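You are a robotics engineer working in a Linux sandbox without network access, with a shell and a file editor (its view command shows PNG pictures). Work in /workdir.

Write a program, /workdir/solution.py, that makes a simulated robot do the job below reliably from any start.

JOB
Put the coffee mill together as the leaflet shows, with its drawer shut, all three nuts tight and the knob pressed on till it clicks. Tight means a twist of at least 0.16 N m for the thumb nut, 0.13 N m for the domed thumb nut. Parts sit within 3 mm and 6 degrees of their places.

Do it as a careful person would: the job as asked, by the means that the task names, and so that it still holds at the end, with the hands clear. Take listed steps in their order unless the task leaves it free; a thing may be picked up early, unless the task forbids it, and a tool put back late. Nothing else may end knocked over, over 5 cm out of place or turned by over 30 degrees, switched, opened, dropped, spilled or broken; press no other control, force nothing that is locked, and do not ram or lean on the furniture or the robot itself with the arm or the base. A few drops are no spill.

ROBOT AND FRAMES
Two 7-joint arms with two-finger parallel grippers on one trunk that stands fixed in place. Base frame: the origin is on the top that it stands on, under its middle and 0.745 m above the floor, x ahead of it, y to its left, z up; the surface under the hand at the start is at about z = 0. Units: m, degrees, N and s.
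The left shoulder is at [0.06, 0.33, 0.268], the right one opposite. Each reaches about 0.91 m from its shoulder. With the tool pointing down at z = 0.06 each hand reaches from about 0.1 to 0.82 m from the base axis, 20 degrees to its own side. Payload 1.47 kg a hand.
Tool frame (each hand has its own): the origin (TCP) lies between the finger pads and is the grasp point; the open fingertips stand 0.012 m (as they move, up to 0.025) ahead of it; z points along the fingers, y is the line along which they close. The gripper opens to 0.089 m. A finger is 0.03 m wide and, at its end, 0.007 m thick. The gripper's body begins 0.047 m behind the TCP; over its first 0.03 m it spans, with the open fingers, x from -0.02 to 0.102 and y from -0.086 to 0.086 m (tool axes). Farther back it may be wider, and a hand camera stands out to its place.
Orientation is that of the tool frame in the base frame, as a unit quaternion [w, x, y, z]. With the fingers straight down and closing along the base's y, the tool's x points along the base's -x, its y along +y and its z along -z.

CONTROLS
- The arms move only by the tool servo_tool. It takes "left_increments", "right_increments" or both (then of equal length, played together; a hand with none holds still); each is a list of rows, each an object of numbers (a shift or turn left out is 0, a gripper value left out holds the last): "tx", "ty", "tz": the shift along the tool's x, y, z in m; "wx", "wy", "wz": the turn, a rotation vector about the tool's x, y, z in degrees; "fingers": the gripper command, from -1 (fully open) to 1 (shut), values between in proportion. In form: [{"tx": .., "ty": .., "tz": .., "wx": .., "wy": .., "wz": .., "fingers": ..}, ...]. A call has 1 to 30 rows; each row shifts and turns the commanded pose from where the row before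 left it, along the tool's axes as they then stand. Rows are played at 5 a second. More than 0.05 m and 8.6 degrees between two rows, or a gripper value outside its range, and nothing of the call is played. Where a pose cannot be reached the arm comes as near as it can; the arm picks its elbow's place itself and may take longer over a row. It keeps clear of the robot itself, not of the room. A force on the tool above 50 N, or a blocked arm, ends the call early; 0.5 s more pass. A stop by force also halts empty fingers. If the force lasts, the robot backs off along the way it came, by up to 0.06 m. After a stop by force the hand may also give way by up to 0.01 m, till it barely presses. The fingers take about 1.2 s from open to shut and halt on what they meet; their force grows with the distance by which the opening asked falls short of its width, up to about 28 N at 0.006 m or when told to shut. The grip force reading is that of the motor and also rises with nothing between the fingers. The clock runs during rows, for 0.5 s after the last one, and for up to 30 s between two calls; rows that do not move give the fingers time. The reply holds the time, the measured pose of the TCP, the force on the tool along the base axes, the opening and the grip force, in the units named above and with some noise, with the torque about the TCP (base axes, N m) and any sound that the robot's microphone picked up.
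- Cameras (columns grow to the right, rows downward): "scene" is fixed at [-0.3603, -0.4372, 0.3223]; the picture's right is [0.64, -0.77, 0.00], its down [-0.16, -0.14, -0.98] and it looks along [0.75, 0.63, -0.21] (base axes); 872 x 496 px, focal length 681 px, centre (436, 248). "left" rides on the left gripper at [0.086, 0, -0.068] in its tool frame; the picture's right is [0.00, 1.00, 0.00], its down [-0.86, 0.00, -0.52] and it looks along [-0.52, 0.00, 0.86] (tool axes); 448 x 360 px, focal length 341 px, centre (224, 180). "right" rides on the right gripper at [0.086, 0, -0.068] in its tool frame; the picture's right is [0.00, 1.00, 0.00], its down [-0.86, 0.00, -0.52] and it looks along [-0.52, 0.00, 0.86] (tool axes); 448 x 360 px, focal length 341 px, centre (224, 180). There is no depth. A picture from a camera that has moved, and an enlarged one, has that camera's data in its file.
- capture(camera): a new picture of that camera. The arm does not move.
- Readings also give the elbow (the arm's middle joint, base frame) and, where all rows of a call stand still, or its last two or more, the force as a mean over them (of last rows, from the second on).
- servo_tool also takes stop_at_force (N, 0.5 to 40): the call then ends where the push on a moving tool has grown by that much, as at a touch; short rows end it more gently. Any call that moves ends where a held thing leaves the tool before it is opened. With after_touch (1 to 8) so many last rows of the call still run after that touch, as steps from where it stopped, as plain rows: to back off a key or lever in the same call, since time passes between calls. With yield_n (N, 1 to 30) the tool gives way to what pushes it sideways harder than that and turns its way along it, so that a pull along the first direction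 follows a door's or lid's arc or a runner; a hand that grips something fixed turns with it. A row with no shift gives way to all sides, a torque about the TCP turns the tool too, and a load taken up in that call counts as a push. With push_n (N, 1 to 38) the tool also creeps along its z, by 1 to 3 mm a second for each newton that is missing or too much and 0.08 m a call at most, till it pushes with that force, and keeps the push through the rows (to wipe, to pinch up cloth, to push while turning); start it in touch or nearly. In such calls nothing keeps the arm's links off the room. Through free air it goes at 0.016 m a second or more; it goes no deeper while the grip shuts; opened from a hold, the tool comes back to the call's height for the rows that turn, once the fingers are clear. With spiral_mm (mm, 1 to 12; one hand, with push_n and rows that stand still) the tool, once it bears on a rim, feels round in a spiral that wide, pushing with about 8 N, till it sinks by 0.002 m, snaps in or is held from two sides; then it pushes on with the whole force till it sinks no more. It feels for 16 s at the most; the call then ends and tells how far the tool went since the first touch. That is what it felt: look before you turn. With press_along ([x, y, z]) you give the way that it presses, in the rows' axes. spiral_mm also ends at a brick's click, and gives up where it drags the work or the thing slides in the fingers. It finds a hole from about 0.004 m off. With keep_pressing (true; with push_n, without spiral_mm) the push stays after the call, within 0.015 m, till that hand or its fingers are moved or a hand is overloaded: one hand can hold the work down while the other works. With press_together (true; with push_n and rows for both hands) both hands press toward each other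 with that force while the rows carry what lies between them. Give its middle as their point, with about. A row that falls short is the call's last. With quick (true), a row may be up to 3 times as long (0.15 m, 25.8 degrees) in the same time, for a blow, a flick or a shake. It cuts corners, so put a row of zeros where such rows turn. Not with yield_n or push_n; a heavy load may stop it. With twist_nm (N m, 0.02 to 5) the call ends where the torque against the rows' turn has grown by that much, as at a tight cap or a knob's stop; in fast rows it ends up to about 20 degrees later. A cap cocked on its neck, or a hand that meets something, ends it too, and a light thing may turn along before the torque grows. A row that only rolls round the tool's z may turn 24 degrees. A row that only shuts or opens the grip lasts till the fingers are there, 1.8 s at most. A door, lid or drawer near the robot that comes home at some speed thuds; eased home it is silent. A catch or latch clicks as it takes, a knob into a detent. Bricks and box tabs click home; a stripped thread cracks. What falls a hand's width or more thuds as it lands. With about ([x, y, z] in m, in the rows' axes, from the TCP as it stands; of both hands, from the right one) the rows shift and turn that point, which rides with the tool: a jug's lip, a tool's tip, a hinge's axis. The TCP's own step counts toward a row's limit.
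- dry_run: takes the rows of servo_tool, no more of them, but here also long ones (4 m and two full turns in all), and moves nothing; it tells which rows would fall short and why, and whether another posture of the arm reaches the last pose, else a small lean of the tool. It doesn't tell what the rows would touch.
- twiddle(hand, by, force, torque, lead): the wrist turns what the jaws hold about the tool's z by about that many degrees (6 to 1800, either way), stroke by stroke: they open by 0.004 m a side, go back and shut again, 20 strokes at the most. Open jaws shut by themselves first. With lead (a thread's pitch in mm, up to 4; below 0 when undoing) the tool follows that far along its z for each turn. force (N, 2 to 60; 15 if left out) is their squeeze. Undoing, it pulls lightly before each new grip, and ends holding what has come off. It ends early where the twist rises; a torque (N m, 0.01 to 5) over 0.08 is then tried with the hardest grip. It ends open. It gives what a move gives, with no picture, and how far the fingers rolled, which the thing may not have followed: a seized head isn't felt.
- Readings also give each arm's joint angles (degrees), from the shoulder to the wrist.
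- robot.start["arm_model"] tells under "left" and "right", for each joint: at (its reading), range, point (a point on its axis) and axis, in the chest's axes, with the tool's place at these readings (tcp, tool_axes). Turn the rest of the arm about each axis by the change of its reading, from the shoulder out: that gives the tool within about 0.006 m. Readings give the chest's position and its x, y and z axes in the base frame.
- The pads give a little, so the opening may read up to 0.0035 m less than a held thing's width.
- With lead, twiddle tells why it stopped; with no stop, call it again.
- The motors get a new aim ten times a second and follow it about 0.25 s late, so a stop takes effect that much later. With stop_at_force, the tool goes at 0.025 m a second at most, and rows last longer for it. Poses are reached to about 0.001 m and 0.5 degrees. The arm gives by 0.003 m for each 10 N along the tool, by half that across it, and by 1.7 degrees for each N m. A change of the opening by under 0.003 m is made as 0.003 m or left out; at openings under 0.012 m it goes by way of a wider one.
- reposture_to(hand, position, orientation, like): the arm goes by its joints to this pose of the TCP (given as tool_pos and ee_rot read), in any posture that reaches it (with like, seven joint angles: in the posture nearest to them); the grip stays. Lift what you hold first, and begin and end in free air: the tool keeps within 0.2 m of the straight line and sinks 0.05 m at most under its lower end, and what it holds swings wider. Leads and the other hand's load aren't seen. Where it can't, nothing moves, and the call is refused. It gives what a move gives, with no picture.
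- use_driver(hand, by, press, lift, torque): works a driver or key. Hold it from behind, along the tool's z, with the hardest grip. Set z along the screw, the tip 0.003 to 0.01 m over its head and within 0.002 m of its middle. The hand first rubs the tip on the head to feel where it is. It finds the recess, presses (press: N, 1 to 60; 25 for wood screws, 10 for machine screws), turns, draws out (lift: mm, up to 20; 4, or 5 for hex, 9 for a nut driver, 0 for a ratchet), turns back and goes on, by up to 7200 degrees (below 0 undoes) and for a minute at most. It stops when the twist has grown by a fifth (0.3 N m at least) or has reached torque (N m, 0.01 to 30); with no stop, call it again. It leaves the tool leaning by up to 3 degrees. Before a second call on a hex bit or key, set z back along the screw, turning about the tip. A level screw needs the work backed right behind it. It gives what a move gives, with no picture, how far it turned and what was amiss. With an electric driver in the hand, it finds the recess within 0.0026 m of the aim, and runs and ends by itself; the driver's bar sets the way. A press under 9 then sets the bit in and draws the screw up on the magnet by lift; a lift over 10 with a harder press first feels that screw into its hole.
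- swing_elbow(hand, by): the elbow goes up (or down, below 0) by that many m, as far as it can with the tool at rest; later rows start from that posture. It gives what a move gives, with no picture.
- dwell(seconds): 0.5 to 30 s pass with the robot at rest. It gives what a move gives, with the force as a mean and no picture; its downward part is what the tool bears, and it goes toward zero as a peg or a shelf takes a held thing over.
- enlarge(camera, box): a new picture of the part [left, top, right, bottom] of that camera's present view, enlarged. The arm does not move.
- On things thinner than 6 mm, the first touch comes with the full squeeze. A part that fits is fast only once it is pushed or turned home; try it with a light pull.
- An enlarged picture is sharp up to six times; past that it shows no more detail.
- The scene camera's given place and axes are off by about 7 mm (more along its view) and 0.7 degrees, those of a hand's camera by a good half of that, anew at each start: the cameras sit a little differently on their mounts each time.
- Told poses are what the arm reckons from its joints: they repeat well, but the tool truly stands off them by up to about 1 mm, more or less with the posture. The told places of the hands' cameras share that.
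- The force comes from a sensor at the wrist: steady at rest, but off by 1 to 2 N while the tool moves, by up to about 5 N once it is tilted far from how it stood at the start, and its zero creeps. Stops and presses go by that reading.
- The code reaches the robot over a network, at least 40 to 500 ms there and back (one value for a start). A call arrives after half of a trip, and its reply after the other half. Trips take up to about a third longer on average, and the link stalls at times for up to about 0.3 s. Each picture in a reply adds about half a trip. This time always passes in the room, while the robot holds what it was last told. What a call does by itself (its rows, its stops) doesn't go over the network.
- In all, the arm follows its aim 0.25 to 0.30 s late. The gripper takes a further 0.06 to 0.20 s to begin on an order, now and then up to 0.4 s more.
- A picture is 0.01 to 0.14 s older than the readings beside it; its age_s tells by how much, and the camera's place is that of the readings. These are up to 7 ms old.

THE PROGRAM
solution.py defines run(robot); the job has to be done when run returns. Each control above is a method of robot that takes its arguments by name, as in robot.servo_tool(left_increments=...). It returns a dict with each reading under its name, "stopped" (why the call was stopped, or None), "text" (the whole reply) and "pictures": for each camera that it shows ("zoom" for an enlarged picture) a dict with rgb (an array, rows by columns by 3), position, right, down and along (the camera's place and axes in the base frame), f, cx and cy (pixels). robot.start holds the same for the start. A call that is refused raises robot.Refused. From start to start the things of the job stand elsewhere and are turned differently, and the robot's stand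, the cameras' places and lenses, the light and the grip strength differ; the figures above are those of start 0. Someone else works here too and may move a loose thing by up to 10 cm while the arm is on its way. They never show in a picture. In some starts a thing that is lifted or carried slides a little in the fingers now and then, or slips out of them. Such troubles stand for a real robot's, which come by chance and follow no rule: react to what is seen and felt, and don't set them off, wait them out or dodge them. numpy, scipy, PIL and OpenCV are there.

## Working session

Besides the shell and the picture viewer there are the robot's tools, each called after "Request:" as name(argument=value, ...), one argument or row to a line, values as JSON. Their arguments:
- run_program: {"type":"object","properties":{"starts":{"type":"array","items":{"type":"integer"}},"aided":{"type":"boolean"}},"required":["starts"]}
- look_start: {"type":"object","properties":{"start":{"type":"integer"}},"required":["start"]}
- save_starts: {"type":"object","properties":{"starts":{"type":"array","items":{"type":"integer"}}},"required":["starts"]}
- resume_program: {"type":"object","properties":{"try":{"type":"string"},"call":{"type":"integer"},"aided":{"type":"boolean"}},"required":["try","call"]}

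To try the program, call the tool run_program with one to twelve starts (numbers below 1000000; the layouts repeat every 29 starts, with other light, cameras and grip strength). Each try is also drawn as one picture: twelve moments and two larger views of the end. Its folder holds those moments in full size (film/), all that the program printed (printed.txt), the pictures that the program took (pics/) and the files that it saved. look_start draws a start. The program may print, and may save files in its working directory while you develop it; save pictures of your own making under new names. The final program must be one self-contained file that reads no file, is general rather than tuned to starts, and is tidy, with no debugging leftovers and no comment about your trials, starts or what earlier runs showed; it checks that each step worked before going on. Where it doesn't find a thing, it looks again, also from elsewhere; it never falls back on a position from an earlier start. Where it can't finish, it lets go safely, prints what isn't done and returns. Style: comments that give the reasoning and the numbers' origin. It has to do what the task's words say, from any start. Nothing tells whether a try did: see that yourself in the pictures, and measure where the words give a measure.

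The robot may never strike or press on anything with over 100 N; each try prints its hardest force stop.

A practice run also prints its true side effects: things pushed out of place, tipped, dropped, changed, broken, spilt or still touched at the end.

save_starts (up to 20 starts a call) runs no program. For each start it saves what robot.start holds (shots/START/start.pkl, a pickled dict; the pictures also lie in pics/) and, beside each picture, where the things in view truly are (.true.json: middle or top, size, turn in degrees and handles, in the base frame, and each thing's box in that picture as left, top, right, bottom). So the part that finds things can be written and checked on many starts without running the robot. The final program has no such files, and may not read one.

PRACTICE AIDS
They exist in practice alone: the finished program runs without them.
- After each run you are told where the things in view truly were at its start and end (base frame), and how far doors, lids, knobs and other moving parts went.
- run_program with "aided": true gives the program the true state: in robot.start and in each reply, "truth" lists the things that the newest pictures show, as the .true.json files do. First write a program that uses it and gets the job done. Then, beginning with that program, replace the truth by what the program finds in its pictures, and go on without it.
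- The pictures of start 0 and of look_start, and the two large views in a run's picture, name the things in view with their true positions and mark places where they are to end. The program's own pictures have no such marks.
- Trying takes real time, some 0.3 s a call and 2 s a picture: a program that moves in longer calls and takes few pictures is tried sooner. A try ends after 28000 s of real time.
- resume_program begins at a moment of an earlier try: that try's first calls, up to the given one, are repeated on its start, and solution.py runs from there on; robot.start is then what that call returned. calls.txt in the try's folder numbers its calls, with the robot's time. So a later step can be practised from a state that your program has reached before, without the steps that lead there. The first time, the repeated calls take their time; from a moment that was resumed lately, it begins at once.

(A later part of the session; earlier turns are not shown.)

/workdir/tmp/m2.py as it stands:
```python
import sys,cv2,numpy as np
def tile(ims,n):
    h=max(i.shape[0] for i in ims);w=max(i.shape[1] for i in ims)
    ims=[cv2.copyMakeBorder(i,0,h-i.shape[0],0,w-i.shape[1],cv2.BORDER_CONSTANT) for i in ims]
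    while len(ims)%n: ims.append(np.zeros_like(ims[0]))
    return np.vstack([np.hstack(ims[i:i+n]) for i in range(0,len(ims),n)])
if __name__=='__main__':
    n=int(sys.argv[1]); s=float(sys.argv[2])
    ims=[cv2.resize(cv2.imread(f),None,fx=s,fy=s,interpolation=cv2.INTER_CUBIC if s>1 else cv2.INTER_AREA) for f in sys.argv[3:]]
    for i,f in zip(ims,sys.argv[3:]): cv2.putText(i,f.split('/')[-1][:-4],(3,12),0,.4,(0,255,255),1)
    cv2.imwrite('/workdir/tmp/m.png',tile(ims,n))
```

Request:
run_program(
  starts=[60,41,56,43],
  aided=true,
)

```text
start 60: the program ran to its end; ended at 1507 s after 1050 calls; force stops 0; side effects: tee was pushed out of place; picture: runs/032_start60/film.png
truly, at the start (base frame, m): mill case middle [0.34, 0.09, 0.071], turned -90.0 degrees; grounds drawer middle [0.218, 0.422, 0.03], turned -170.0 degrees; burr spindle middle [0.257, 0.212, 0.066], turned 13.0 degrees; burr ring middle [0.282, 0.294, 0.024], turned 71.0 degrees; copper hopper middle [0.442, 0.392, 0.031], turned -77.0 degrees; bridge bar middle [0.38, -0.13, 0.022], turned -90.0 degrees; half lid middle [0.5, -0.041, 0.018], turned -93.0 degrees; half lid middle [0.521, -0.17, 0.018], turned -164.0 degrees; notched wheel middle [0.225, -0.084, 0.016], turned 146.0 degrees; mill crank middle [0.308, -0.163, 0.022], turned -90.0 degrees; thumb nut middle [0.357, -0.035, 0.017], turned 12.0 degrees; thumb nut middle [0.365, -0.282, 0.008], turned 168.0 degrees; crank knob middle [0.16, -0.22, 0.014], turned -142.0 degrees; domed thumb nut middle [0.184, -0.161, 0.01], turned 44.0 degrees; crank board middle [0.35, -0.13, 0.009], turned -90.0 degrees; hopper board middle [0.35, 0.31, 0.013], turned -90.0 degrees
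truly, at the end (base frame, m): mill case middle [0.34, 0.09, 0.071], turned -90.0 degrees; grounds drawer middle [0.319, 0.089, 0.032], turned -90.0 degrees; half lid middle [0.5, -0.041, 0.018], turned -93.0 degrees; half lid middle [0.521, -0.17, 0.018], turned -164.0 degrees; notched wheel middle [0.225, -0.084, 0.016], turned 146.0 degrees; mill crank middle [0.308, -0.163, 0.022], turned -90.0 degrees; thumb nut middle [0.368, 0.362, 0.017], turned -74.0 degrees; crank knob middle [0.16, -0.22, 0.014], turned -142.0 degrees; domed thumb nut middle [0.184, -0.161, 0.01], turned 44.0 degrees; red-checked towel middle [0.47, 0.536, 0.026], its own corners [[0.455, 0.516, 0.001], [0.573, 0.499, 0.007], [0.446, 0.493, 0.049], [0.338, 0.504, 0.009]], 16% lying open; hopper board middle [0.35, 0.31, 0.013], turned -90.0 degrees
 0. ] [v63]
#630 in hand 0.9 [-0.1  0.   0.4] [0.  0.1 0. ] [v64]
#631 fed True [0.6 0.  0. ] 
#645 case 0.85 [-0.1  0.3  0.3] 0.03 [v65]
#645 centring bridge bar 0.83 0.93 [  0.8   0.7 122. ] [-0.1 -0.3 80.1] [v66]
#666 case 0.86 [-0.1 -0.1 -0.3] -0.01 [v67]
#666 centring bridge bar 0.8 -0.4 [ -0.5   0.8 122. ] [-0.1 -0.1 80.2] [v68]
#678 case 0.84 [ 0. -0.  0.] -0.0 [v69]
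#678 inspect bridge bar [0.81, 0.81] [-0.4  0.4 -0.3] 0.3 [('case', [340, 90, 71], -90.0), ('bar', [347, 91, 126], -90.0)] [v70]
=== saved s4 at call 679  t=927.2 cpu=152
real 1274 MB 409
#679 setting down [ 293.8 -322.5   19.6] 105.0 None 
#679 plan thumb nut right 8.2 tilt 36 grip [ -9.1   0.  -14.3] 14 
#692 before pick 0.91 [-0.   0.7  0.1] 172.1 [v71]
#700 gripped False 23.9 23.2 [-0.5 -0.2  0.5] 
#701 in hand 0.96 [-0.8  0.1  0.8] [-0.1 -0.1 -0.1] [v72]
#711 fed False [-0.4  1.   0. ] 
#717 set down thumb nut 0.86 [ -4.6  15.5 -10.4] 180 [v73]
#717 nudge thumb nut [45.  0.  0.] 0.25 20.0 
#735 set down thumb nut 0.79 [-10.4  -4.4   0.1] 180 [v74]
#735 nudge thumb nut [43.5 11.6  0. ] 0.25 20.0 
#754 set down thumb nut 0.81 [-5.8 -3.3  0.3] 180 [v75]
#754 setting down [339.2 267.2  34.6] 105.0 None 
#754 plan thumb nut left 9.2 tilt 30 grip [ -2.8   0.  -15.8] 14 
#768 before pick 0.91 [1.1 0.1 0.9] 180.0 [v76]
#775 gripped False 24.5 23.2 [-0.2 -0.1  5.5] 
#776 in hand 0.94 [-1.   0.8  0.3] [0.4 0.7 0.3] [v77]
#792 fed False [-0.1 -0.6  0.3] 
#799 set down thumb nut 0.88 [-18.5  -8.4 -16.2] 0 [v78]
#799 to seat thumb nut 0.9 tilt 0 
#799 plan thumb nut left 0.9 tilt 0 grip [-0.   0.  28.9] 14 
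#810 before pick 0.89 [-0.2 -0.4 -0.9] 0.0 [v79]
#818 gripped False 23.9 23.2 [-0.4 -0.2  1.2] 
#819 in hand 0.93 [-0.4 -0.  -0.1] [-0.1  1.1  0. ] [v80]
#823 in hand 0.92 [-0.5  0.   0.5] [-0.  -0.4  0. ] [v81]
#835 case 0.23 [ 0.9  0.9 -0.1] -0.17 [v82]
#850 watched 0.76 [ 2.4 -0.4 -0.3] [ 0.2  0.1 -0. ] [v83]
#851 in hand 0.92 [-2.5  0.3 -0.2] [ 0.1  1.  -0. ] [v84]
#851 case 0.19 [0.5 0.2 0.1] 0.08 [v85]
Trying again, as the case is nowhere to be seen.
#937 to seat thumb nut 0.0 tilt 0 
#947 watched 0.78 [-4.   1.7  0.3] [ 0.2 -0.  -0. ] [v86]
#948 in hand 0.93 [ 0.3 -1.2  0.4] [-0.8  0.5  0. ] [v87]
#948 case 0.11 [ 0.5 -1.1 -0.2] -0.14 [v88]
Trying again, as the case is nowhere to be seen.
#1042 fed True [ 0.2 -0.   3.5] 
#1049 set down thumb nut 0.88 [ 0.6  2.1 -3.4] 0 [v89]
Not fitted: thumb nut, thumb nut, half lid, half lid, notched wheel, crank, domed nut, knob.
real 3512 cpu 236

start 41: the program ran to its end; ended at 777 s after 387 calls; force stops 0; side effects: none; picture: runs/032_start41/film.png
truly, at the start (base frame, m): mill case middle [0.285, 0.193, 0.071], turned -87.0 degrees; grounds drawer middle [0.166, 0.489, 0.03], turned 122.0 degrees; burr spindle middle [0.43, 0.339, 0.066], turned 33.0 degrees; burr ring middle [0.281, 0.409, 0.024], turned -73.0 degrees; copper hopper middle [0.372, 0.443, 0.031], turned -94.0 degrees; bridge bar middle [0.33, -0.03, 0.022], turned -90.0 degrees; half lid middle [0.4, 0.032, 0.024], turned -90.0 degrees; half lid middle [0.476, -0.013, 0.014], turned 100.0 degrees; notched wheel middle [0.27, 0.074, 0.016], turned 168.0 degrees; mill crank middle [0.211, -0.053, 0.022], turned -59.0 degrees; thumb nut middle [0.29, 0.014, 0.017], turned 8.0 degrees; crank knob middle [0.12, -0.099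, 0.014], turned -74.0 degrees; domed thumb nut middle [0.149, -0.056, 0.01], turned 110.0 degrees; hopper board middle [0.3, 0.41, 0.013], turned -90.0 degrees; mill leaflet middle [0.579, 0.306, 0.133], turned -91.0 degrees; crank board middle [0.3, -0.03, 0.009], turned -90.0 degrees
truly, at the end (base frame, m): mill case middle [0.285, 0.193, 0.071], turned -87.0 degrees; grounds drawer middle [0.16, 0.187, 0.025], turned -87.0 degrees; burr spindle middle [0.43, 0.339, 0.066], turned 33.0 degrees; burr ring middle [0.108, 0.609, 0.014], turned 19.0 degrees; copper hopper middle [0.165, -0.264, 0.021], turned -27.0 degrees; bridge bar middle [0.33, -0.03, 0.022], turned -90.0 degrees; half lid middle [0.4, 0.032, 0.024], turned -90.0 degrees; half lid middle [0.476, -0.013, 0.014], turned 100.0 degrees; notched wheel middle [0.27, 0.074, 0.016], turned 168.0 degrees; mill crank middle [0.211, -0.053, 0.022], turned -59.0 degrees; thumb nut middle [0.29, 0.014, 0.017], turned 8.0 degrees; thumb nut middle [0.371, -0.047, 0.017], turned -80.0 degrees; crank knob middle [0.12, -0.099, 0.014], turned -74.0 degrees; domed thumb nut middle [0.149, -0.056, 0.01], turned 110.0 degrees; hopper board middle [0.3, 0.41, 0.013], turned -90.0 degrees; yellow t-shirt middle [0.393, -0.279, 0.032], its own corners (two of the hem, then the upper outer ends) [[0.314, -0.283, 0.001], [0.386, -0.275, 0.001], [0.442, -0.377, 0.001], [0.338, -0.202, 0.001]], the middle of its top edge [0.477, -0.301, 0.005], 20% lying open
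f lid ([400.0, 31.0, 23.0], 0); notched wheel ([269.0, 74.0, 16.0], 0); crank ([210.0, -53.0, 21.0], 0); domed nut ([148.0, -57.0, 10.0], 0); knob ([120.0, -99.0, 14.0], 90); [([301.0, -30.0], False), ([299.0, 411.0], True)] [481.34 306.7 ]
=== saved found at call 169  t=294.8 cpu=58
real 316 MB 405
#169 nudge drawer [53. 53.  0.] 1.7 40.0 
#184 set down drawer 0.39 [ -7.7 -19.4   7.9] 14 [v1]
#194 candidate drawer [260. 544.] (0, 0) 0.6 
#194 making room burr ring [108. 608.   0.] 
#194 plan burr ring left 0.4 tilt 15 grip [-3.1  0.  33.7] 14 
#203 before pick 0.88 [0.2 0.1 0.7] 0.0 [v2]
#211 gripped False 45.9 46 [0.9 0.2 0.2] 
#212 in hand 0.93 [ 0.2  0.1 -0.1] [0.1 0.1 0. ] [v3]
#227 fed True [0.3 0.7 0.1] 
#234 set down burr ring 0.87 [-0.7 -0.   0.4] 0 [v4]
#234 nudge drawer [45.  0.  0.] 0.25 20.0 
#248 set down drawer 0.67 [-32.8  -9.3  -0.1] 0 [v5]
#248 making room hopper [ 205.8 -242.5   46. ] 
#248 plan hopper left 3.2 tilt 45 grip [-5.7 43.  57.9] 14 
#257 before pick 0.79 [ 0.5 -0.9  0.7] 0.0 [v6]
#265 gripped False 4.0 5.6 [0.2 0.3 0.9] 
#266 in hand 0.89 [ 0.4 -0.3 -0.7] [0.  0.2 0. ] [v7]
#282 fed True [ 0.3 -0.9 -0.8] 
#292 set down hopper 0.19 [-21.    0.6   1.1] 72 [v8]
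#292 nudge drawer [45.  0.  0.] 0.25 20.0 
#307 set down drawer 0.7 [-27.7  -8.8   0.2] 1 [v9]
#307 nudge drawer [45.  0.  0.] 0.25 20.0 
#321 set down drawer 0.67 [-19.4  -9.7  -1.1] 2 [v10]
#321 nudge drawer [43.5 11.6  0. ] 0.25 20.0 
#335 set down drawer 0.68 [-22.4 -17.3  -1.2] 2 [v11]
#335 to seat drawer 8.3 tilt 30 
#335 plan drawer left 8.3 tilt 31 grip [23.8  0.  42.6] 14 
#342 before pick 0.69 [ 0.1  0.5 -0.7] 0.0 [v12]
#348 gripped False 56.1 56 [ 0.  -0.1  0.1] 
#349 in hand 0.68 [ 0.1 -0.1  0.7] [ 0.1  1.8 -0.3] [v13]
#356 in hand 0.68 [-0.1  0.   0.2] [ 0.  -0.2  0. ] [v14]
#368 case 0.0 [0. 0. 0.] -0.0 [v15]
#381 watched 0.66 [ 0.8 -0.8 -0.4] [ 1.6 -0.5  0.8] [v16]
#382 in hand 0.59 [0.3 0.5 0.1] [0.7 1.3 0.4] [v17]
#382 case 0.58 [ 0.  -1.6  0.3] -0.48 [v18]
#382 base case 0.48 [-0.1 -0.2 -0.2] 0.0 [-0.1 -0.2 -0.2] [v19]
Trying again, as the drawer has slid too far in the fingers.
Trying again, as no way was found to handle the drawer.
Trying again, as no way was found to handle the drawer.
Trying again, as no way was found to handle the drawer.
Trying again, as no way was found to handle the drawer.
Not fitted: drawer, spindle, burr ring, hopper, bridge bar, thumb nut, thumb nut, half lid, half lid, notched wheel, crank, domed nut, knob.
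real 989 cpu 191

start 56: the program ran to its end; ended at 2070 s after 1295 calls; force stops 0; side effects: none; picture: runs/032_start56/film.png
truly, at the start (base frame, m): mill case middle [0.295, 0.094, 0.071], turned 93.0 degrees; grounds drawer middle [0.22, 0.441, 0.028], turned 63.0 degrees; burr spindle middle [0.534, 0.233, 0.041], turned 124.0 degrees; burr ring middle [0.304, 0.276, 0.024], turned 67.0 degrees; copper hopper middle [0.452, 0.39, 0.031], turned -38.0 degrees; bridge bar middle [0.38, -0.13, 0.022], turned -90.0 degrees; half lid middle [0.475, -0.089, 0.024], turned -173.0 degrees; half lid middle [0.466, -0.171, 0.024], turned -143.0 degrees; notched wheel middle [0.322, -0.02, 0.016], turned -173.0 degrees; mill crank middle [0.31, -0.107, 0.022], turned -78.0 degrees; thumb nut middle [0.497, -0.251, 0.007], turned 15.0 degrees; crank knob middle [0.265, -0.191, 0.024], turned 102.0 degrees; domed thumb nut middle [0.377, -0.245, 0.02], turned 112.0 degrees; mill leaflet middle [0.63, 0.21, 0.133], turned -90.0 degrees; hopper board middle [0.35, 0.31, 0.013], turned -90.0 degrees; crank board middle [0.35, -0.13, 0.009], turned -90.0 degrees
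truly, at the end (base frame, m): mill case middle [0.295, 0.094, 0.071], turned 92.0 degrees; grounds drawer middle [0.316, 0.096, 0.032], turned 92.0 degrees; burr spindle middle [0.287, 0.094, 0.109], turned -99.0 degrees; burr ring middle [0.287, 0.094, 0.08], turned 46.0 degrees; copper hopper middle [0.287, 0.094, 0.101], turned 70.0 degrees; bridge bar middle [0.287, 0.094, 0.126], turned -88.0 degrees; half lid middle [0.258, 0.094, 0.129], turned 92.0 degrees; half lid middle [0.317, 0.095, 0.129], turned -88.0 degrees; notched wheel middle [0.287, 0.095, 0.136], turned -75.0 degrees; mill crank middle [0.286, 0.134, 0.154], turned 91.0 degrees; thumb nut middle [0.289, 0.039, 0.137], turned -43.0 degrees; thumb nut middle [0.285, 0.149, 0.137], turned -127.0 degrees; crank knob middle [0.285, 0.175, 0.172], turned -99.0 degrees; domed thumb nut middle [0.287, 0.095, 0.165], turned 138.0 degrees; yellow t-shirt middle [0.443, -0.378, 0.032], its own corners (two of the hem, then the upper outer ends) [[0.364, -0.383, 0.001], [0.436, -0.375, 0.001], [0.492, -0.477, 0.001], [0.388, -0.302, 0.001]], the middle of its top edge [0.527, -0.401, 0.005], 20% lying open; red-checked towel middle [0.47, 0.536, 0.026], its own corners [[0.455, 0.516, 0.001], [0.572, 0.499, 0.007], [0.446, 0.493, 0.049], [0.338, 0.504, 0.009]], 16% lying open
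2.4 [-0.6  1.3 -1. ] ['fingers rolled: 720.0', 'strokes: 6'] [('case', [295, 94, 71], 92.0), ('nut', [289, 39, 137], -43.0), ('nut', [285, 149, 137], -127.0), ('nut', [287, 94, 165], -100.0)] 
#1197 twiddle the twist at the wrist rose to the torque asked for [-1.6 -0.2 -2.5] -2 32.8 [-0.9  1.  -1.1] ['fingers rolled: 153.0', 'strokes: 4'] [('case', [295, 94, 71], 92.0), ('nut', [289, 39, 137], -43.0), ('nut', [285, 149, 137], -127.0), ('nut', [287, 94, 165], 139.0)] 
#1212 case 0.86 [-0.2  0.7  0.2] -0.17 [v126]
#1212 inspect domed nut [0.83, 0.83] [0.7 0.3 0.5] 0.0 [('case', [295, 94, 71], 92.0), ('nut', [289, 39, 137], -43.0), ('nut', [285, 149, 137], -127.0), ('nut', [287, 94, 165], 139.0)] [v127]
#1217 case 0.8 [ 0.  -1.4 -0.1] 0.18 [v128]
#1217 crank 0.75 -90.44 1.51 [('case', [295, 94, 71], 92.0), ('crank', [285, 132, 154], 92.0), ('knob', [267, -191, 24], 20.0), ('board', [350, -130, 9], -90.0)] [v129]
=== saved s11 at call 1218  t=1974.1 cpu=172
real 3590 MB 437
#1218 to seat knob 3.3 tilt 44 
#1218 plan knob right 3.3 tilt 45 grip [18.6  0.  25.9] 14 
#1231 before pick 0.68 [2.3 0.3 0.4] 90.0 [v130]
#1239 gripped False 26.3 26.8 [-0.9  1.3 -1. ] 
#1240 in hand 0.7 [ 0.8  0.1 -0.5] [-0.1  1.   0. ] [v131]
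#1244 in hand 0.65 [-0.3  0.   0.4] [0.  1.1 0. ] [v132]
#1256 case 0.82 [-0.8  1.4  0.7] -0.04 [v133]
#1256 base crank 0.79 [ 0.  -0.2 -0.2] -0.42 [  0.6   1.  144.8] [v134]
#1260 in hand 0.64 [-0.3  0.   0.3] [-0.   0.3 -0. ] [v135]
#1265 in hand 0.66 [-0.2 -0.   0.3] [-0.   0.9 -0. ] [v136]
#1266 fed True [-0.1  0.9 -0.7] 
#1274 on knob [ 0.3 -0.1  1.4] [('case', [295, 94, 71], 92.0), ('knob', [284, 175, 173], -99.0)] 
#1275 pressed 14.0 [ 1.5  1.4 -0.1] [-2.6 -3.4 14.9] [' snap', ''] [('case', [295, 94, 71], 92.0), ('knob', [285, 176, 171], -99.0)] 
#1282 case 0.86 [ 0.9 -0.8 -0.3] 0.03 [v137]
#1282 crank 0.74 -90.69 1.04 [('case', [295, 94, 71], 92.0), ('crank', [286, 134, 154], 91.0), ('knob', [285, 175, 172], -99.0), ('board', [350, -130, 9], -90.0)] [v138]
#1288 case 0.9 [ 0.6 -0.   0. ] 0.08 [v139]
#1288 inspect knob [0.71, 0.71] [-0.  -1.8 -0.3] 0.0 [('case', [295, 94, 71], 92.0), ('knob', [285, 175, 172], -99.0)] [v140]
#1293 case 0.87 [-0.5 -0.1 -0.2] -0.06 [v141]
#1293 crank 0.63 -91.14 1.85 [('case', [295, 94, 71], 92.0), ('crank', [286, 134, 154], 91.0), ('knob', [285, 175, 172], -99.0), ('board', [350, -130, 9], -90.0)] [v142]
=== saved s12 at call 1294  t=2067.7 cpu=179
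real 3704 MB 437
The mill is put together.
real 3706 cpu 179

start 43: the program ran to its end; ended at 2952 s after 1409 calls; force stops 0; side effects: none; picture: runs/032_start43/film.png
truly, at the start (base frame, m): mill case middle [0.326, 0.098, 0.071], turned -91.0 degrees; grounds drawer middle [0.24, 0.384, 0.03], turned 42.0 degrees; burr spindle middle [0.425, 0.245, 0.069], turned -90.0 degrees; burr ring middle [0.344, 0.226, 0.024], turned -138.0 degrees; copper hopper middle [0.446, 0.403, 0.031], turned -4.0 degrees; bridge bar middle [0.38, -0.13, 0.022], turned -90.0 degrees; half lid middle [0.451, -0.068, 0.024], turned -90.0 degrees; half lid middle [0.451, -0.192, 0.024], turned -90.0 degrees; notched wheel middle [0.355, -0.026, 0.016], turned -100.0 degrees; mill crank middle [0.279, -0.111, 0.022], turned -113.0 degrees; thumb nut middle [0.296, -0.035, 0.017], turned -169.0 degrees; thumb nut middle [0.509, -0.119, 0.007], turned -122.0 degrees; crank knob middle [0.155, -0.226, 0.014], turned -13.0 degrees; domed thumb nut middle [0.193, -0.099, 0.011], turned 91.0 degrees; crank board middle [0.35, -0.13, 0.009], turned -90.0 degrees; yellow t-shirt middle [0.443, -0.378, 0.032], its own corners (two of the hem, then the upper outer ends) [[0.364, -0.383, 0.001], [0.436, -0.375, 0.001], [0.492, -0.477, 0.001], [0.388, -0.302, 0.001]], the middle of its top edge [0.527, -0.401, 0.005], 20% lying open
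truly, at the end (base frame, m): mill case middle [0.326, 0.098, 0.071], turned -91.0 degrees; grounds drawer middle [0.305, 0.098, 0.032], turned -91.0 degrees; burr spindle middle [0.334, 0.097, 0.109], turned -12.0 degrees; burr ring middle [0.335, 0.098, 0.08], turned -169.0 degrees; copper hopper middle [0.335, 0.098, 0.101], turned -7.0 degrees; bridge bar middle [0.335, 0.098, 0.126], turned -92.0 degrees; half lid middle [0.364, 0.098, 0.129], turned -92.0 degrees; half lid middle [0.305, 0.1, 0.129], turned 88.0 degrees; notched wheel middle [0.335, 0.097, 0.136], turned 1.0 degrees; mill crank middle [0.333, 0.059, 0.154], turned -92.0 degrees; thumb nut middle [0.336, 0.153, 0.137], turned 34.0 degrees; thumb nut middle [0.333, 0.043, 0.137], turned -51.0 degrees; crank knob middle [0.332, 0.017, 0.172], turned 48.0 degrees; domed thumb nut middle [0.334, 0.097, 0.165], turned 12.0 degrees; yellow t-shirt middle [0.443, -0.378, 0.032], its own corners (two of the hem, then the upper outer ends) [[0.364, -0.383, 0.001], [0.436, -0.375, 0.001], [0.492, -0.477, 0.001], [0.388, -0.302, 0.001]], the middle of its top edge [0.527, -0.401, 0.005], 20% lying open; red-checked towel middle [0.47, 0.536, 0.026], its own corners [[0.455, 0.516, 0.001], [0.572, 0.499, 0.007], [0.446, 0.493, 0.049], [0.338, 0.504, 0.009]], 16% lying open
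lled: 158.0', 'strokes: 4'] [('case', [326, 98, 71], -91.0), ('nut', [336, 153, 137], 34.0), ('nut', [333, 43, 137], -51.0), ('nut', [334, 98, 165], 11.0)] 
#1280 case 0.82 [ 0.2 -0.4 -0. ] 0.03 [v141]
#1280 inspect domed nut [0.88, 0.88] [-0.9 -0.1  0. ] 0.0 [('case', [326, 98, 71], -91.0), ('nut', [336, 153, 137], 34.0), ('nut', [333, 43, 137], -51.0), ('nut', [334, 98, 165], 11.0)] [v142]
#1285 case 0.79 [0.1 0.2 0.3] -0.1 [v143]
#1285 crank 0.75 -91.41 1.02 [('case', [326, 98, 71], -91.0), ('crank', [333, 59, 154], -93.0), ('knob', [155, -226, 14], -13.0)] [v144]
=== saved s11 at call 1286  t=2710.8 cpu=158
real 4109 MB 427
#1286 setting down [ 256.5 -112.9   23.6] 90.0 6.95 
#1286 plan knob right 1.5 tilt 30 grip [-17.7   6.   18. ] 14 
#1299 before pick 0.81 [0.6 0.3 0.3] 90.0 [v145]
#1307 gripped False 35.9 36 [ 0.   0.3 -0.4] 
#1308 in hand 0.85 [-0.  -0.2  0.2] [-0.2 -0.3  0.5] [v146]
#1322 fed True [-0.  -0.5  0.5] 
#1329 set down knob 0.67 [-1.   2.5 -0.2] 90 [v147]
#1329 to seat knob 3.2 tilt 59 
#1329 plan knob left 3.2 tilt 30 grip [18.8  0.  25.4] 14 
#1342 before pick 0.76 [ 1.1 -1.4 -0. ] 90.0 [v148]
#1350 gripped False 26.7 26.8 [ 0.2 -1.8  1.4] 
#1351 in hand 0.83 [-0.5  0.   0. ] [0.2 1.  0.3] [v149]
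#1355 in hand 0.8 [ 0.  -0.   0.1] [ 0.  -2.8  0. ] [v150]
#1367 case 0.87 [ 0.1 -0.5 -0.1] 0.14 [v151]
#1367 base crank 0.77 [ 0.5 -0.1  0.3] -0.2 [  0.    0.1 143.7] [v152]
#1375 in hand 0.8 [ 0.1 -0.  -0.1] [-0.  -3.2 -0. ] [v153]
#1380 in hand 0.8 [ 0.1 -0.  -0.1] [-0.  -3.1  0. ] [v154]
#1381 fed True [ 0.2 -0.5  1. ] 
#1387 on knob [ 0.1 -0.2  1.1] [('case', [326, 98, 71], -91.0), ('knob', [331, 17, 173], 49.0)] 
#1388 pressed 14.0 [ 1.6  0.4 -0.2] [-0.5 -3.9 12.3] [' snap', ''] [('case', [326, 98, 71], -91.0), ('knob', [332, 17, 172], 49.0)] 
#1395 case 0.67 [-0.2  0.4 -0.6] -0.1 [v155]
#1395 crank 0.56 -90.84 0.41 [('case', [326, 98, 71], -91.0), ('crank', [333, 59, 154], -92.0), ('knob', [332, 17, 172], 48.0), ('board', [350, -130, 9], -90.0)] [v156]
#1402 case 0.9 [-1.8  1.3  0.4] -0.02 [v157]
#1402 inspect knob [0.68, 0.68] [-0.  -1.   0.3] 0.0 [('case', [326, 98, 71], -91.0), ('knob', [332, 17, 172], 48.0)] [v158]
#1407 case 0.65 [ 2.  -1.2 -0.4] 0.03 [v159]
#1407 crank 0.55 -91.39 1.39 [('case', [326, 98, 71], -91.0), ('crank', [333, 59, 154], -92.0), ('knob', [332, 17, 172], 48.0), ('board', [350, -130, 9], -90.0)] [v160]
=== saved s12 at call 1408  t=2948.3 cpu=170
real 4417 MB 427
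The mill is put together.
real 4420 cpu 170
```

```bash
cd /workdir; cd runs/032_start60; python3 ../../tmp/m2.py 1 1.0 v67.jpg v82.jpg v85.jpg; grep -n -E "Trying|setting|nudge|room" printed.txt | cut -c1-150
```

```text
70:Trying again, as the burr ring doesn't go on.
76:Trying again, as the burr ring has slid too far in the fingers.
77:#389 setting down [348. 268.  10.] 0.0 None 
94:Trying again, as the burr ring doesn't go on.
142:#679 setting down [ 293.8 -322.5   19.6] 105.0 None 
149:#717 nudge thumb nut [45.  0.  0.] 0.25 20.0 
151:#735 nudge thumb nut [43.5 11.6  0. ] 0.25 20.0 
153:#754 setting down [339.2 267.2  34.6] 105.0 None 
170:Trying again, as the case is nowhere to be seen.
175:Trying again, as the case is nowhere to be seen.
```

View /workdir/tmp/m.png

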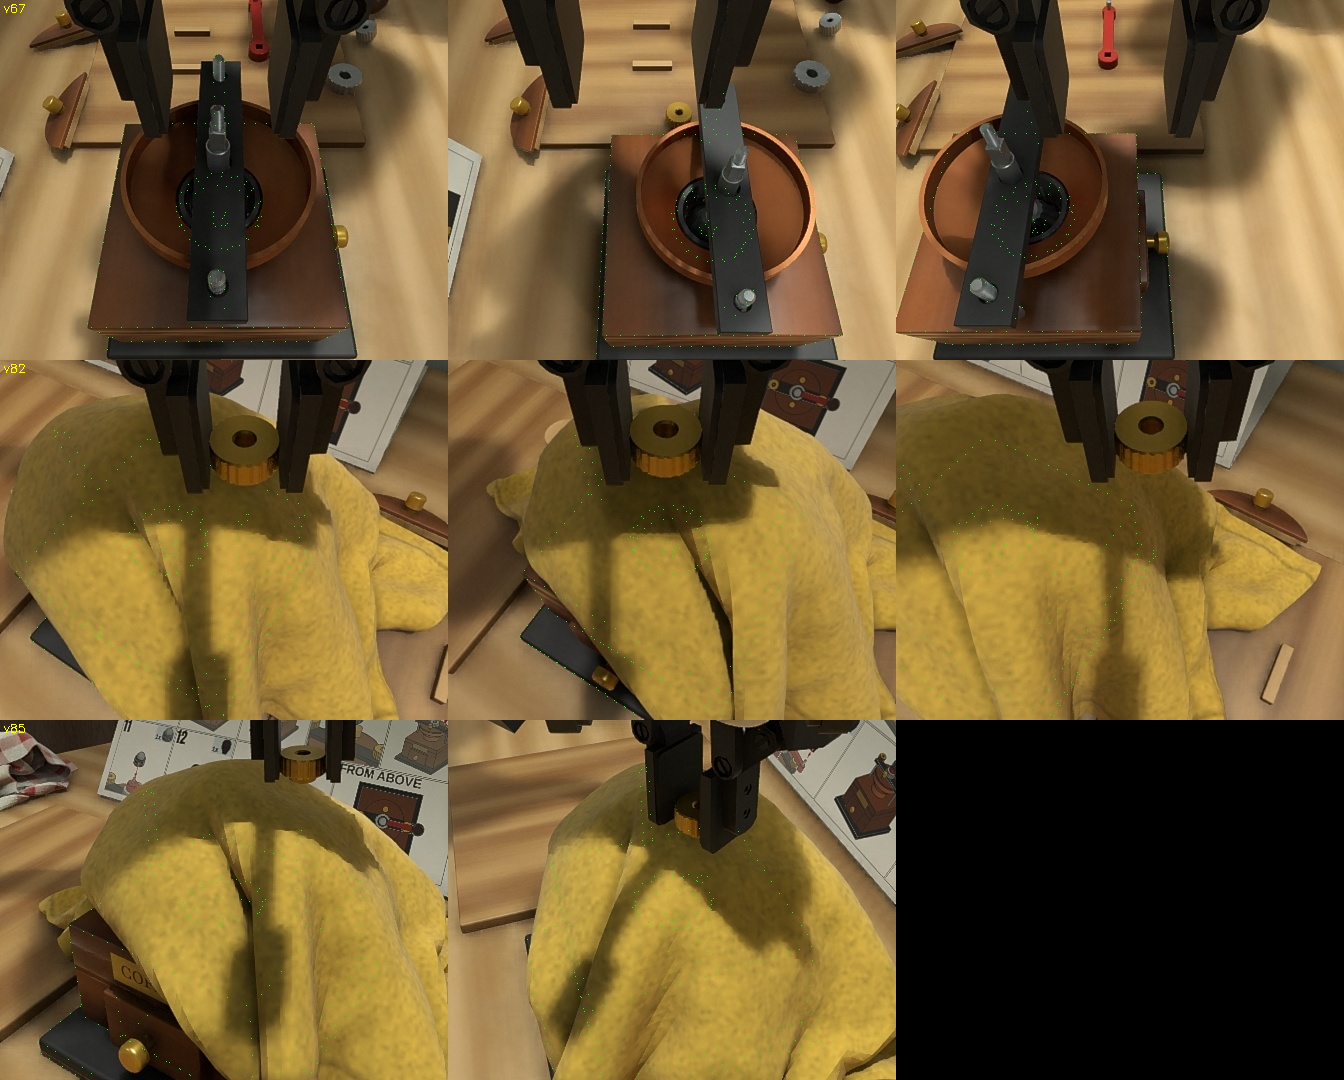

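View /workdir/runs/032_start60/film.png

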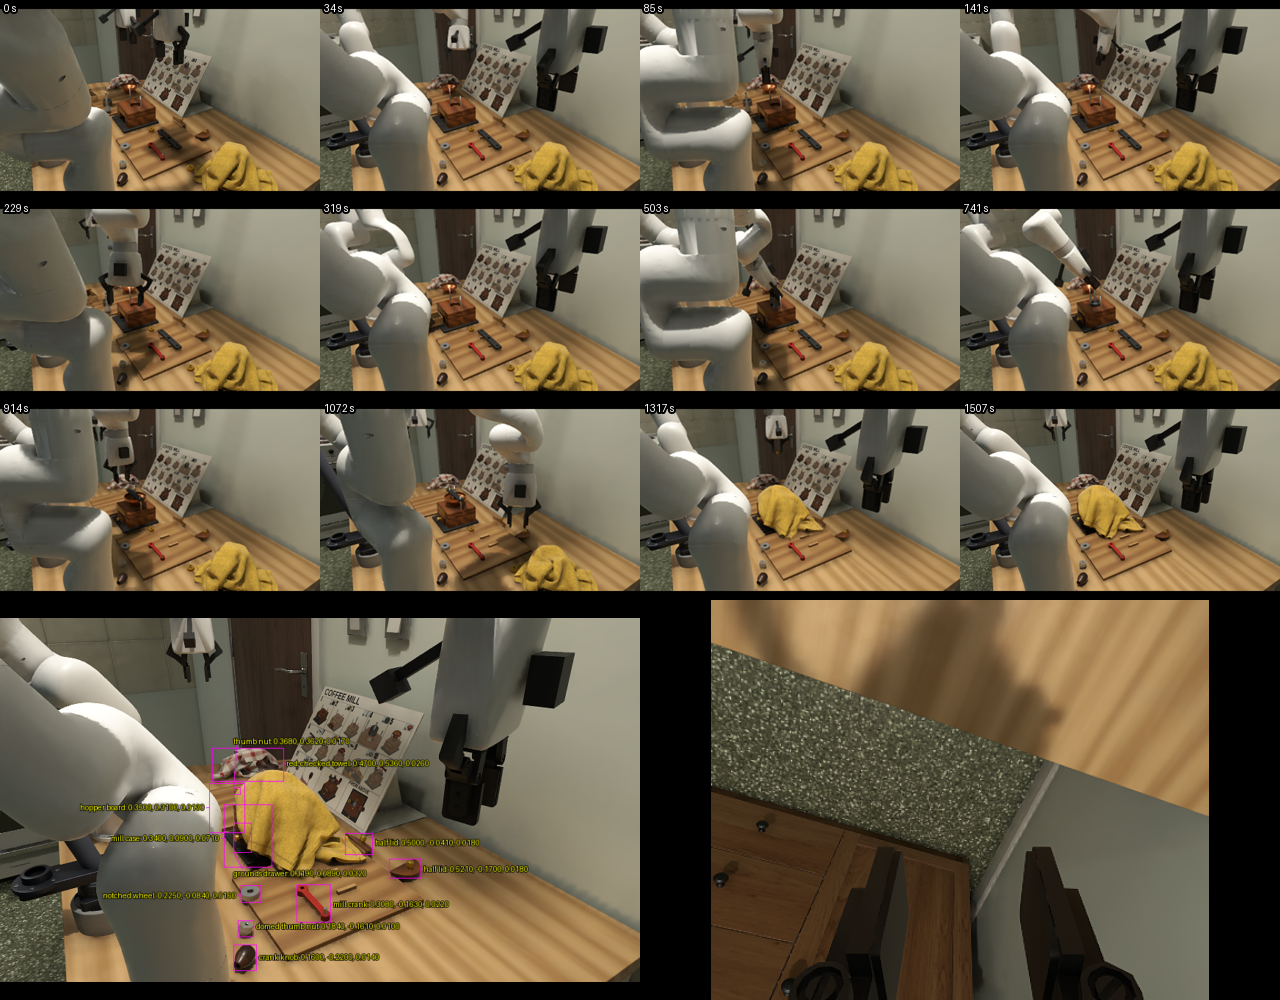

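```bash
cd /workdir; sed -n 56,112p runs/032_start60/printed.txt | cut -c1-150; for s in 56 43; do echo "== $s"; grep -n -E "Trying|felt round|setting down|set down|making room|nudge|refused|ABORT|watched" runs/032_start$s/printed.txt | cut -c1-150 | head -40; done; grep -h "twiddle the twist" runs/032_start56/printed.txt runs/032_start43/printed.txt | cut -c58-260
```

```text
#309 to seat burr ring 3.2 tilt 30 
#309 plan burr ring right 3.2 tilt 30 grip [-0.4  0.  42.7] 14 
#320 before pick 0.81 [-1.6 -1.7 -0.7] 0.0 [v17]
#328 gripped False 45.6 46 [ 0.1 -0.9  1. ] 
#329 in hand 0.88 [-0.3  0.1  0.1] [-0.2 -0.1  0.2] [v18]
#333 in hand 0.91 [ 0. -0.  0.] [-0. -0. -0.] [v19]
#345 case 0.89 [ 0.1  0.5 -0.1] 0.16 [v20]
#345 base case 0.92 [-0.   0.   0.1] 0.0 [-0.   0.   0.1] [v21]
#353 in hand 0.92 [ 0.3 -0.  -0.2] [0.  0.1 0. ] [v22]
#358 in hand 0.92 [ 0.2 -0.  -0.1] [0.  0.1 0. ] [v23]
#359 fed True [ 0.3 -0.1 11. ] 
#361 in hand 0.93 [ 0.1 -0.  -0.1] [-0.  -0.8  0. ] [v24]
#366 felt round [1.2 0.  0. ] 0.0 [-0.3 -0.2 10.7] [-0.5 -0.7 -1.1] 
#368 in hand 0.71 [ 0.5  0.  -0.6] [-0.  -0.1  0.1] [v25]
Trying again, as the burr ring doesn't go on.
#369 to seat burr ring 2.2 tilt 30 
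#388 watched 0.81 [-0.  -0.7 -0.8] [ 0.1 -2.8 -0. ] [v26]
#389 in hand 0.93 [-0.1  0.7  0.8] [-0.1 -0.3  0.1] [v27]
#389 case 0.75 [2.  0.6 0.6] -0.01 [v28]
#389 base case 0.65 [ 0.1 -0.   0.2] -0.0 [ 0.1 -0.   0.2] [v29]
Trying again, as the burr ring has slid too far in the fingers.
#389 setting down [348. 268.  10.] 0.0 None 
#399 fed True [0.1 0.3 3.3] 
#409 set down burr ring 0.83 [ 0.5  1.5 -3.2] 0 [v30]
#409 to seat burr ring 3.4 tilt 30 
#409 plan burr ring left 3.4 tilt 30 grip [-0.4  0.  42.7] 14 
#418 before pick 0.88 [-0.9 -0.4 -0.9] 0.0 [v31]
#423 gripped False 45.6 46 [-0.8 -0.1  0.3] 
#424 in hand 0.91 [ 0.4  0.1 -0.3] [-0.1  0.1  0.1] [v32]
#428 in hand 0.92 [ 0.   0.  -0.1] [-0. -0.  0.] [v33]
#440 case 0.84 [-1.8  0.  -1.1] -0.11 [v34]
#440 base case 0.87 [-0.1  0.  -0.1] -0.0 [-0.1  0.  -0.1] [v35]
#448 in hand 0.89 [ 0.1 -0.  -0.1] [ 0.   0.1 -0. ] [v36]
#453 in hand 0.89 [ 0.1 -0.  -0.1] [-0.   0.1 -0. ] [v37]
#454 fed True [ 0.  -0.6 11.6] 
#456 in hand 0.9 [ 0.1  0.  -0.2] [-0.1  2.   0.2] [v38]
#461 felt round [1.2 0.  0. ] 0.0 [-0.2 -0.4 11.5] [-1.   0.1 -1.5] 
#463 in hand 0.9 [ 0.3 -0.  -0.4] [-0.1  4.7  0.4] [v39]
Trying again, as the burr ring doesn't go on.
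#464 to seat burr ring 1.6 tilt 30 
#480 watched 0.78 [ 2.8 -0.5 -0.8] [-0.3  4.8  0.2] [v40]
#481 in hand 0.87 [-1.8  0.6  0.3] [-0.1 -0.1  0.2] [v41]
#481 case 0.74 [-2.  -1.1 -0.7] 0.2 [v42]
#481 base case 0.79 [0.  0.1 0. ] 0.0 [0.  0.1 0. ] [v43]
#490 in hand 0.88 [ 0. -0.  0.] [0. 0. 0.] [v44]
#491 fed True [ 0.4 -0.1  0.3] 
#505 case 0.76 [2.8 1.  1.1] -0.21 [v45]
#505 inspect burr ring [0.89, 0.89] [-0.1 -0.4 -0.3] 0.0 [('case', [340, 90, 71], -90.0), ('ring', [348, 90, 80], -122.0)] [v46]
=== saved s2 at call 506  t=745.1 cpu=141
real 1029 MB 409
#506 to seat hopper 1.2 tilt 0 
#506 plan hopper left 1.2 tilt 0 grip [-0.  43.  57.6] 14 
#519 before pick 0.81 [-0.5 -0.2 -0.4] 0.0 [v47]
#527 gripped False 5.6 5.6 [ 0.1  0.2 -0.3] 
#528 in hand 0.79 [-0.3  0.4  0.1] [ 0.1 -0.1  0.2] [v48]
#532 in hand 0.73 [-0.1 -0.   0.3] [-0.1  0.  -0. ] [v49]
#544 case 0.83 [-0.   0.2 -0. ] -0.0 [v50]
== 56
1:#45 refused [[ -23.9  -38.1   -0.4  133.5   -0.3   84.5 -134.4]
3:#49 refused [[ -19.8  -38.2   -3.2  133.6   -2.1   84.5 -132.4]
5:#53 refused [[  -3.7  -39.7  -14.2  133.4   -9.2   85.5 -124.3]
124:#608 setting down [365.8 297.5  29.6] 105.0 None 
130:#651 set down thumb nut 0.6 [  4.6 -18.5 -12.9] 9 [v60]
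134:Trying again, as the thumb nut isn't where it was.
== 43
1:#45 refused [[ -23.9  -37.9   -0.6  133.2   -0.1   84.6 -134.5]
3:#49 refused [[ -19.9  -38.1   -3.3  133.3   -1.8   84.6 -132.5]
5:#53 refused [[  -4.   -39.6  -14.2  133.1   -8.7   85.5 -124.5]
32:#215 watched 0.57 [ 1.5  1.2 -1. ] [ 0.2 -0.1  0.1] [v5]
102:#502 felt round [1.2 0.  0. ] 0.0 [-0.1 -0.1 20.3] [-0.2 -0.8  0.2] 
104:#506 felt round [-1.2  0.   0. ] 0.0 [ 0.2 -0.5  7.5] [ 3.3  0.2 -2.7] 
128:#641 felt round [1.2 0.  0. ] 0.0 [ 0.1 -0.   3.9] [-0.2 -0.6  0.3] 
130:#648 felt round [-1.2  0.   0. ] 0.0 [ 0.9 -0.8  3. ] [ 2.7 -0.4 -1.4] 
138:Trying again, as the thumb nut doesn't sit right.
238:#1126 setting down [318.5 274.5  20.4] 90.0 6.87 
244:#1171 set down domed nut 0.8 [ 0.1  0.5 -0.3] 90 [v130]
270:#1286 setting down [ 256.5 -112.9   23.6] 90.0 6.95 
276:#1329 set down knob 0.67 [-1.   2.5 -0.2] 90 [v147]
ked for [-0.  -0.1 -8.5] 62 35.3 [-0.4  0.5 -0.9] ['fingers rolled: 116.0', 'strokes: 4'] [('case', [295, 94, 71], 92.0), ('nut', [289, 39, 137], -43.0), ('nut', [285, 149, 138], 34.0), ('nut', [377, -24
ked for [-0.2 -0.6 -0.5] 2 36.4 [-0.5  0.6 -0.7] ['fingers rolled: 152.0', 'strokes: 4'] [('case', [295, 94, 71], 92.0), ('nut', [289, 39, 137], -43.0), ('nut', [285, 149, 137], -127.0), ('nut', [377, -2
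ked for [ 0.2  0.5 -0.4] 31 35.6 [-0.4  0.5 -0.5] ['fingers rolled: 30.0', 'strokes: 3'] [('case', [295, 94, 71], 92.0), ('nut', [289, 39, 137], -43.0), ('nut', [285, 149, 137], -127.0), ('nut', [377, -2
sked for [-1.6 -0.2 -2.5] -2 32.8 [-0.9  1.  -1.1] ['fingers rolled: 153.0', 'strokes: 4'] [('case', [295, 94, 71], 92.0), ('nut', [289, 39, 137], -43.0), ('nut', [285, 149, 137], -127.0), ('nut', [287, 
ked for [ 0.1 -0.6 -3.1] -23 36.5 [-0.1 -0.6  0.7] ['fingers rolled: 506.0', 'strokes: 5'] [('case', [326, 98, 71], -91.0), ('nut', [296, -35, 17], -169.0), ('nut', [333, 43, 142], 61.0), ('nut', [193, -
ked for [-0.  -0.1 -7. ] -103 35.6 [ 0.3 -0.3  0.1] ['fingers rolled: 82.0', 'strokes: 3'] [('case', [326, 98, 71], -91.0), ('nut', [336, 153, 137], 33.0), ('nut', [333, 43, 138], 128.0), ('nut', [193, -
ked for [ 0.4 -0.5  0.3] -20 36.5 [ 0.  -0.3  1.1] ['fingers rolled: 184.0', 'strokes: 3'] [('case', [326, 98, 71], -91.0), ('nut', [336, 153, 137], 33.0), ('nut', [333, 43, 137], -51.0), ('nut', [193, -
ked for [0.5 0.3 0.4] 106 36.5 [ 0.4 -0.1 -0.3] ['fingers rolled: 1.0', 'strokes: 2'] [('case', [326, 98, 71], -91.0), ('nut', [336, 153, 137], 33.0), ('nut', [333, 43, 137], -51.0), ('nut', [193, -99, 1
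sked for [-0.3 -0.5 -5.2] 5 32.4 [ 0.1 -1.5  1.3] ['fingers rolled: 158.0', 'strokes: 4'] [('case', [326, 98, 71], -91.0), ('nut', [336, 153, 137], 34.0), ('nut', [333, 43, 137], -51.0), ('nut', [334, 98
```

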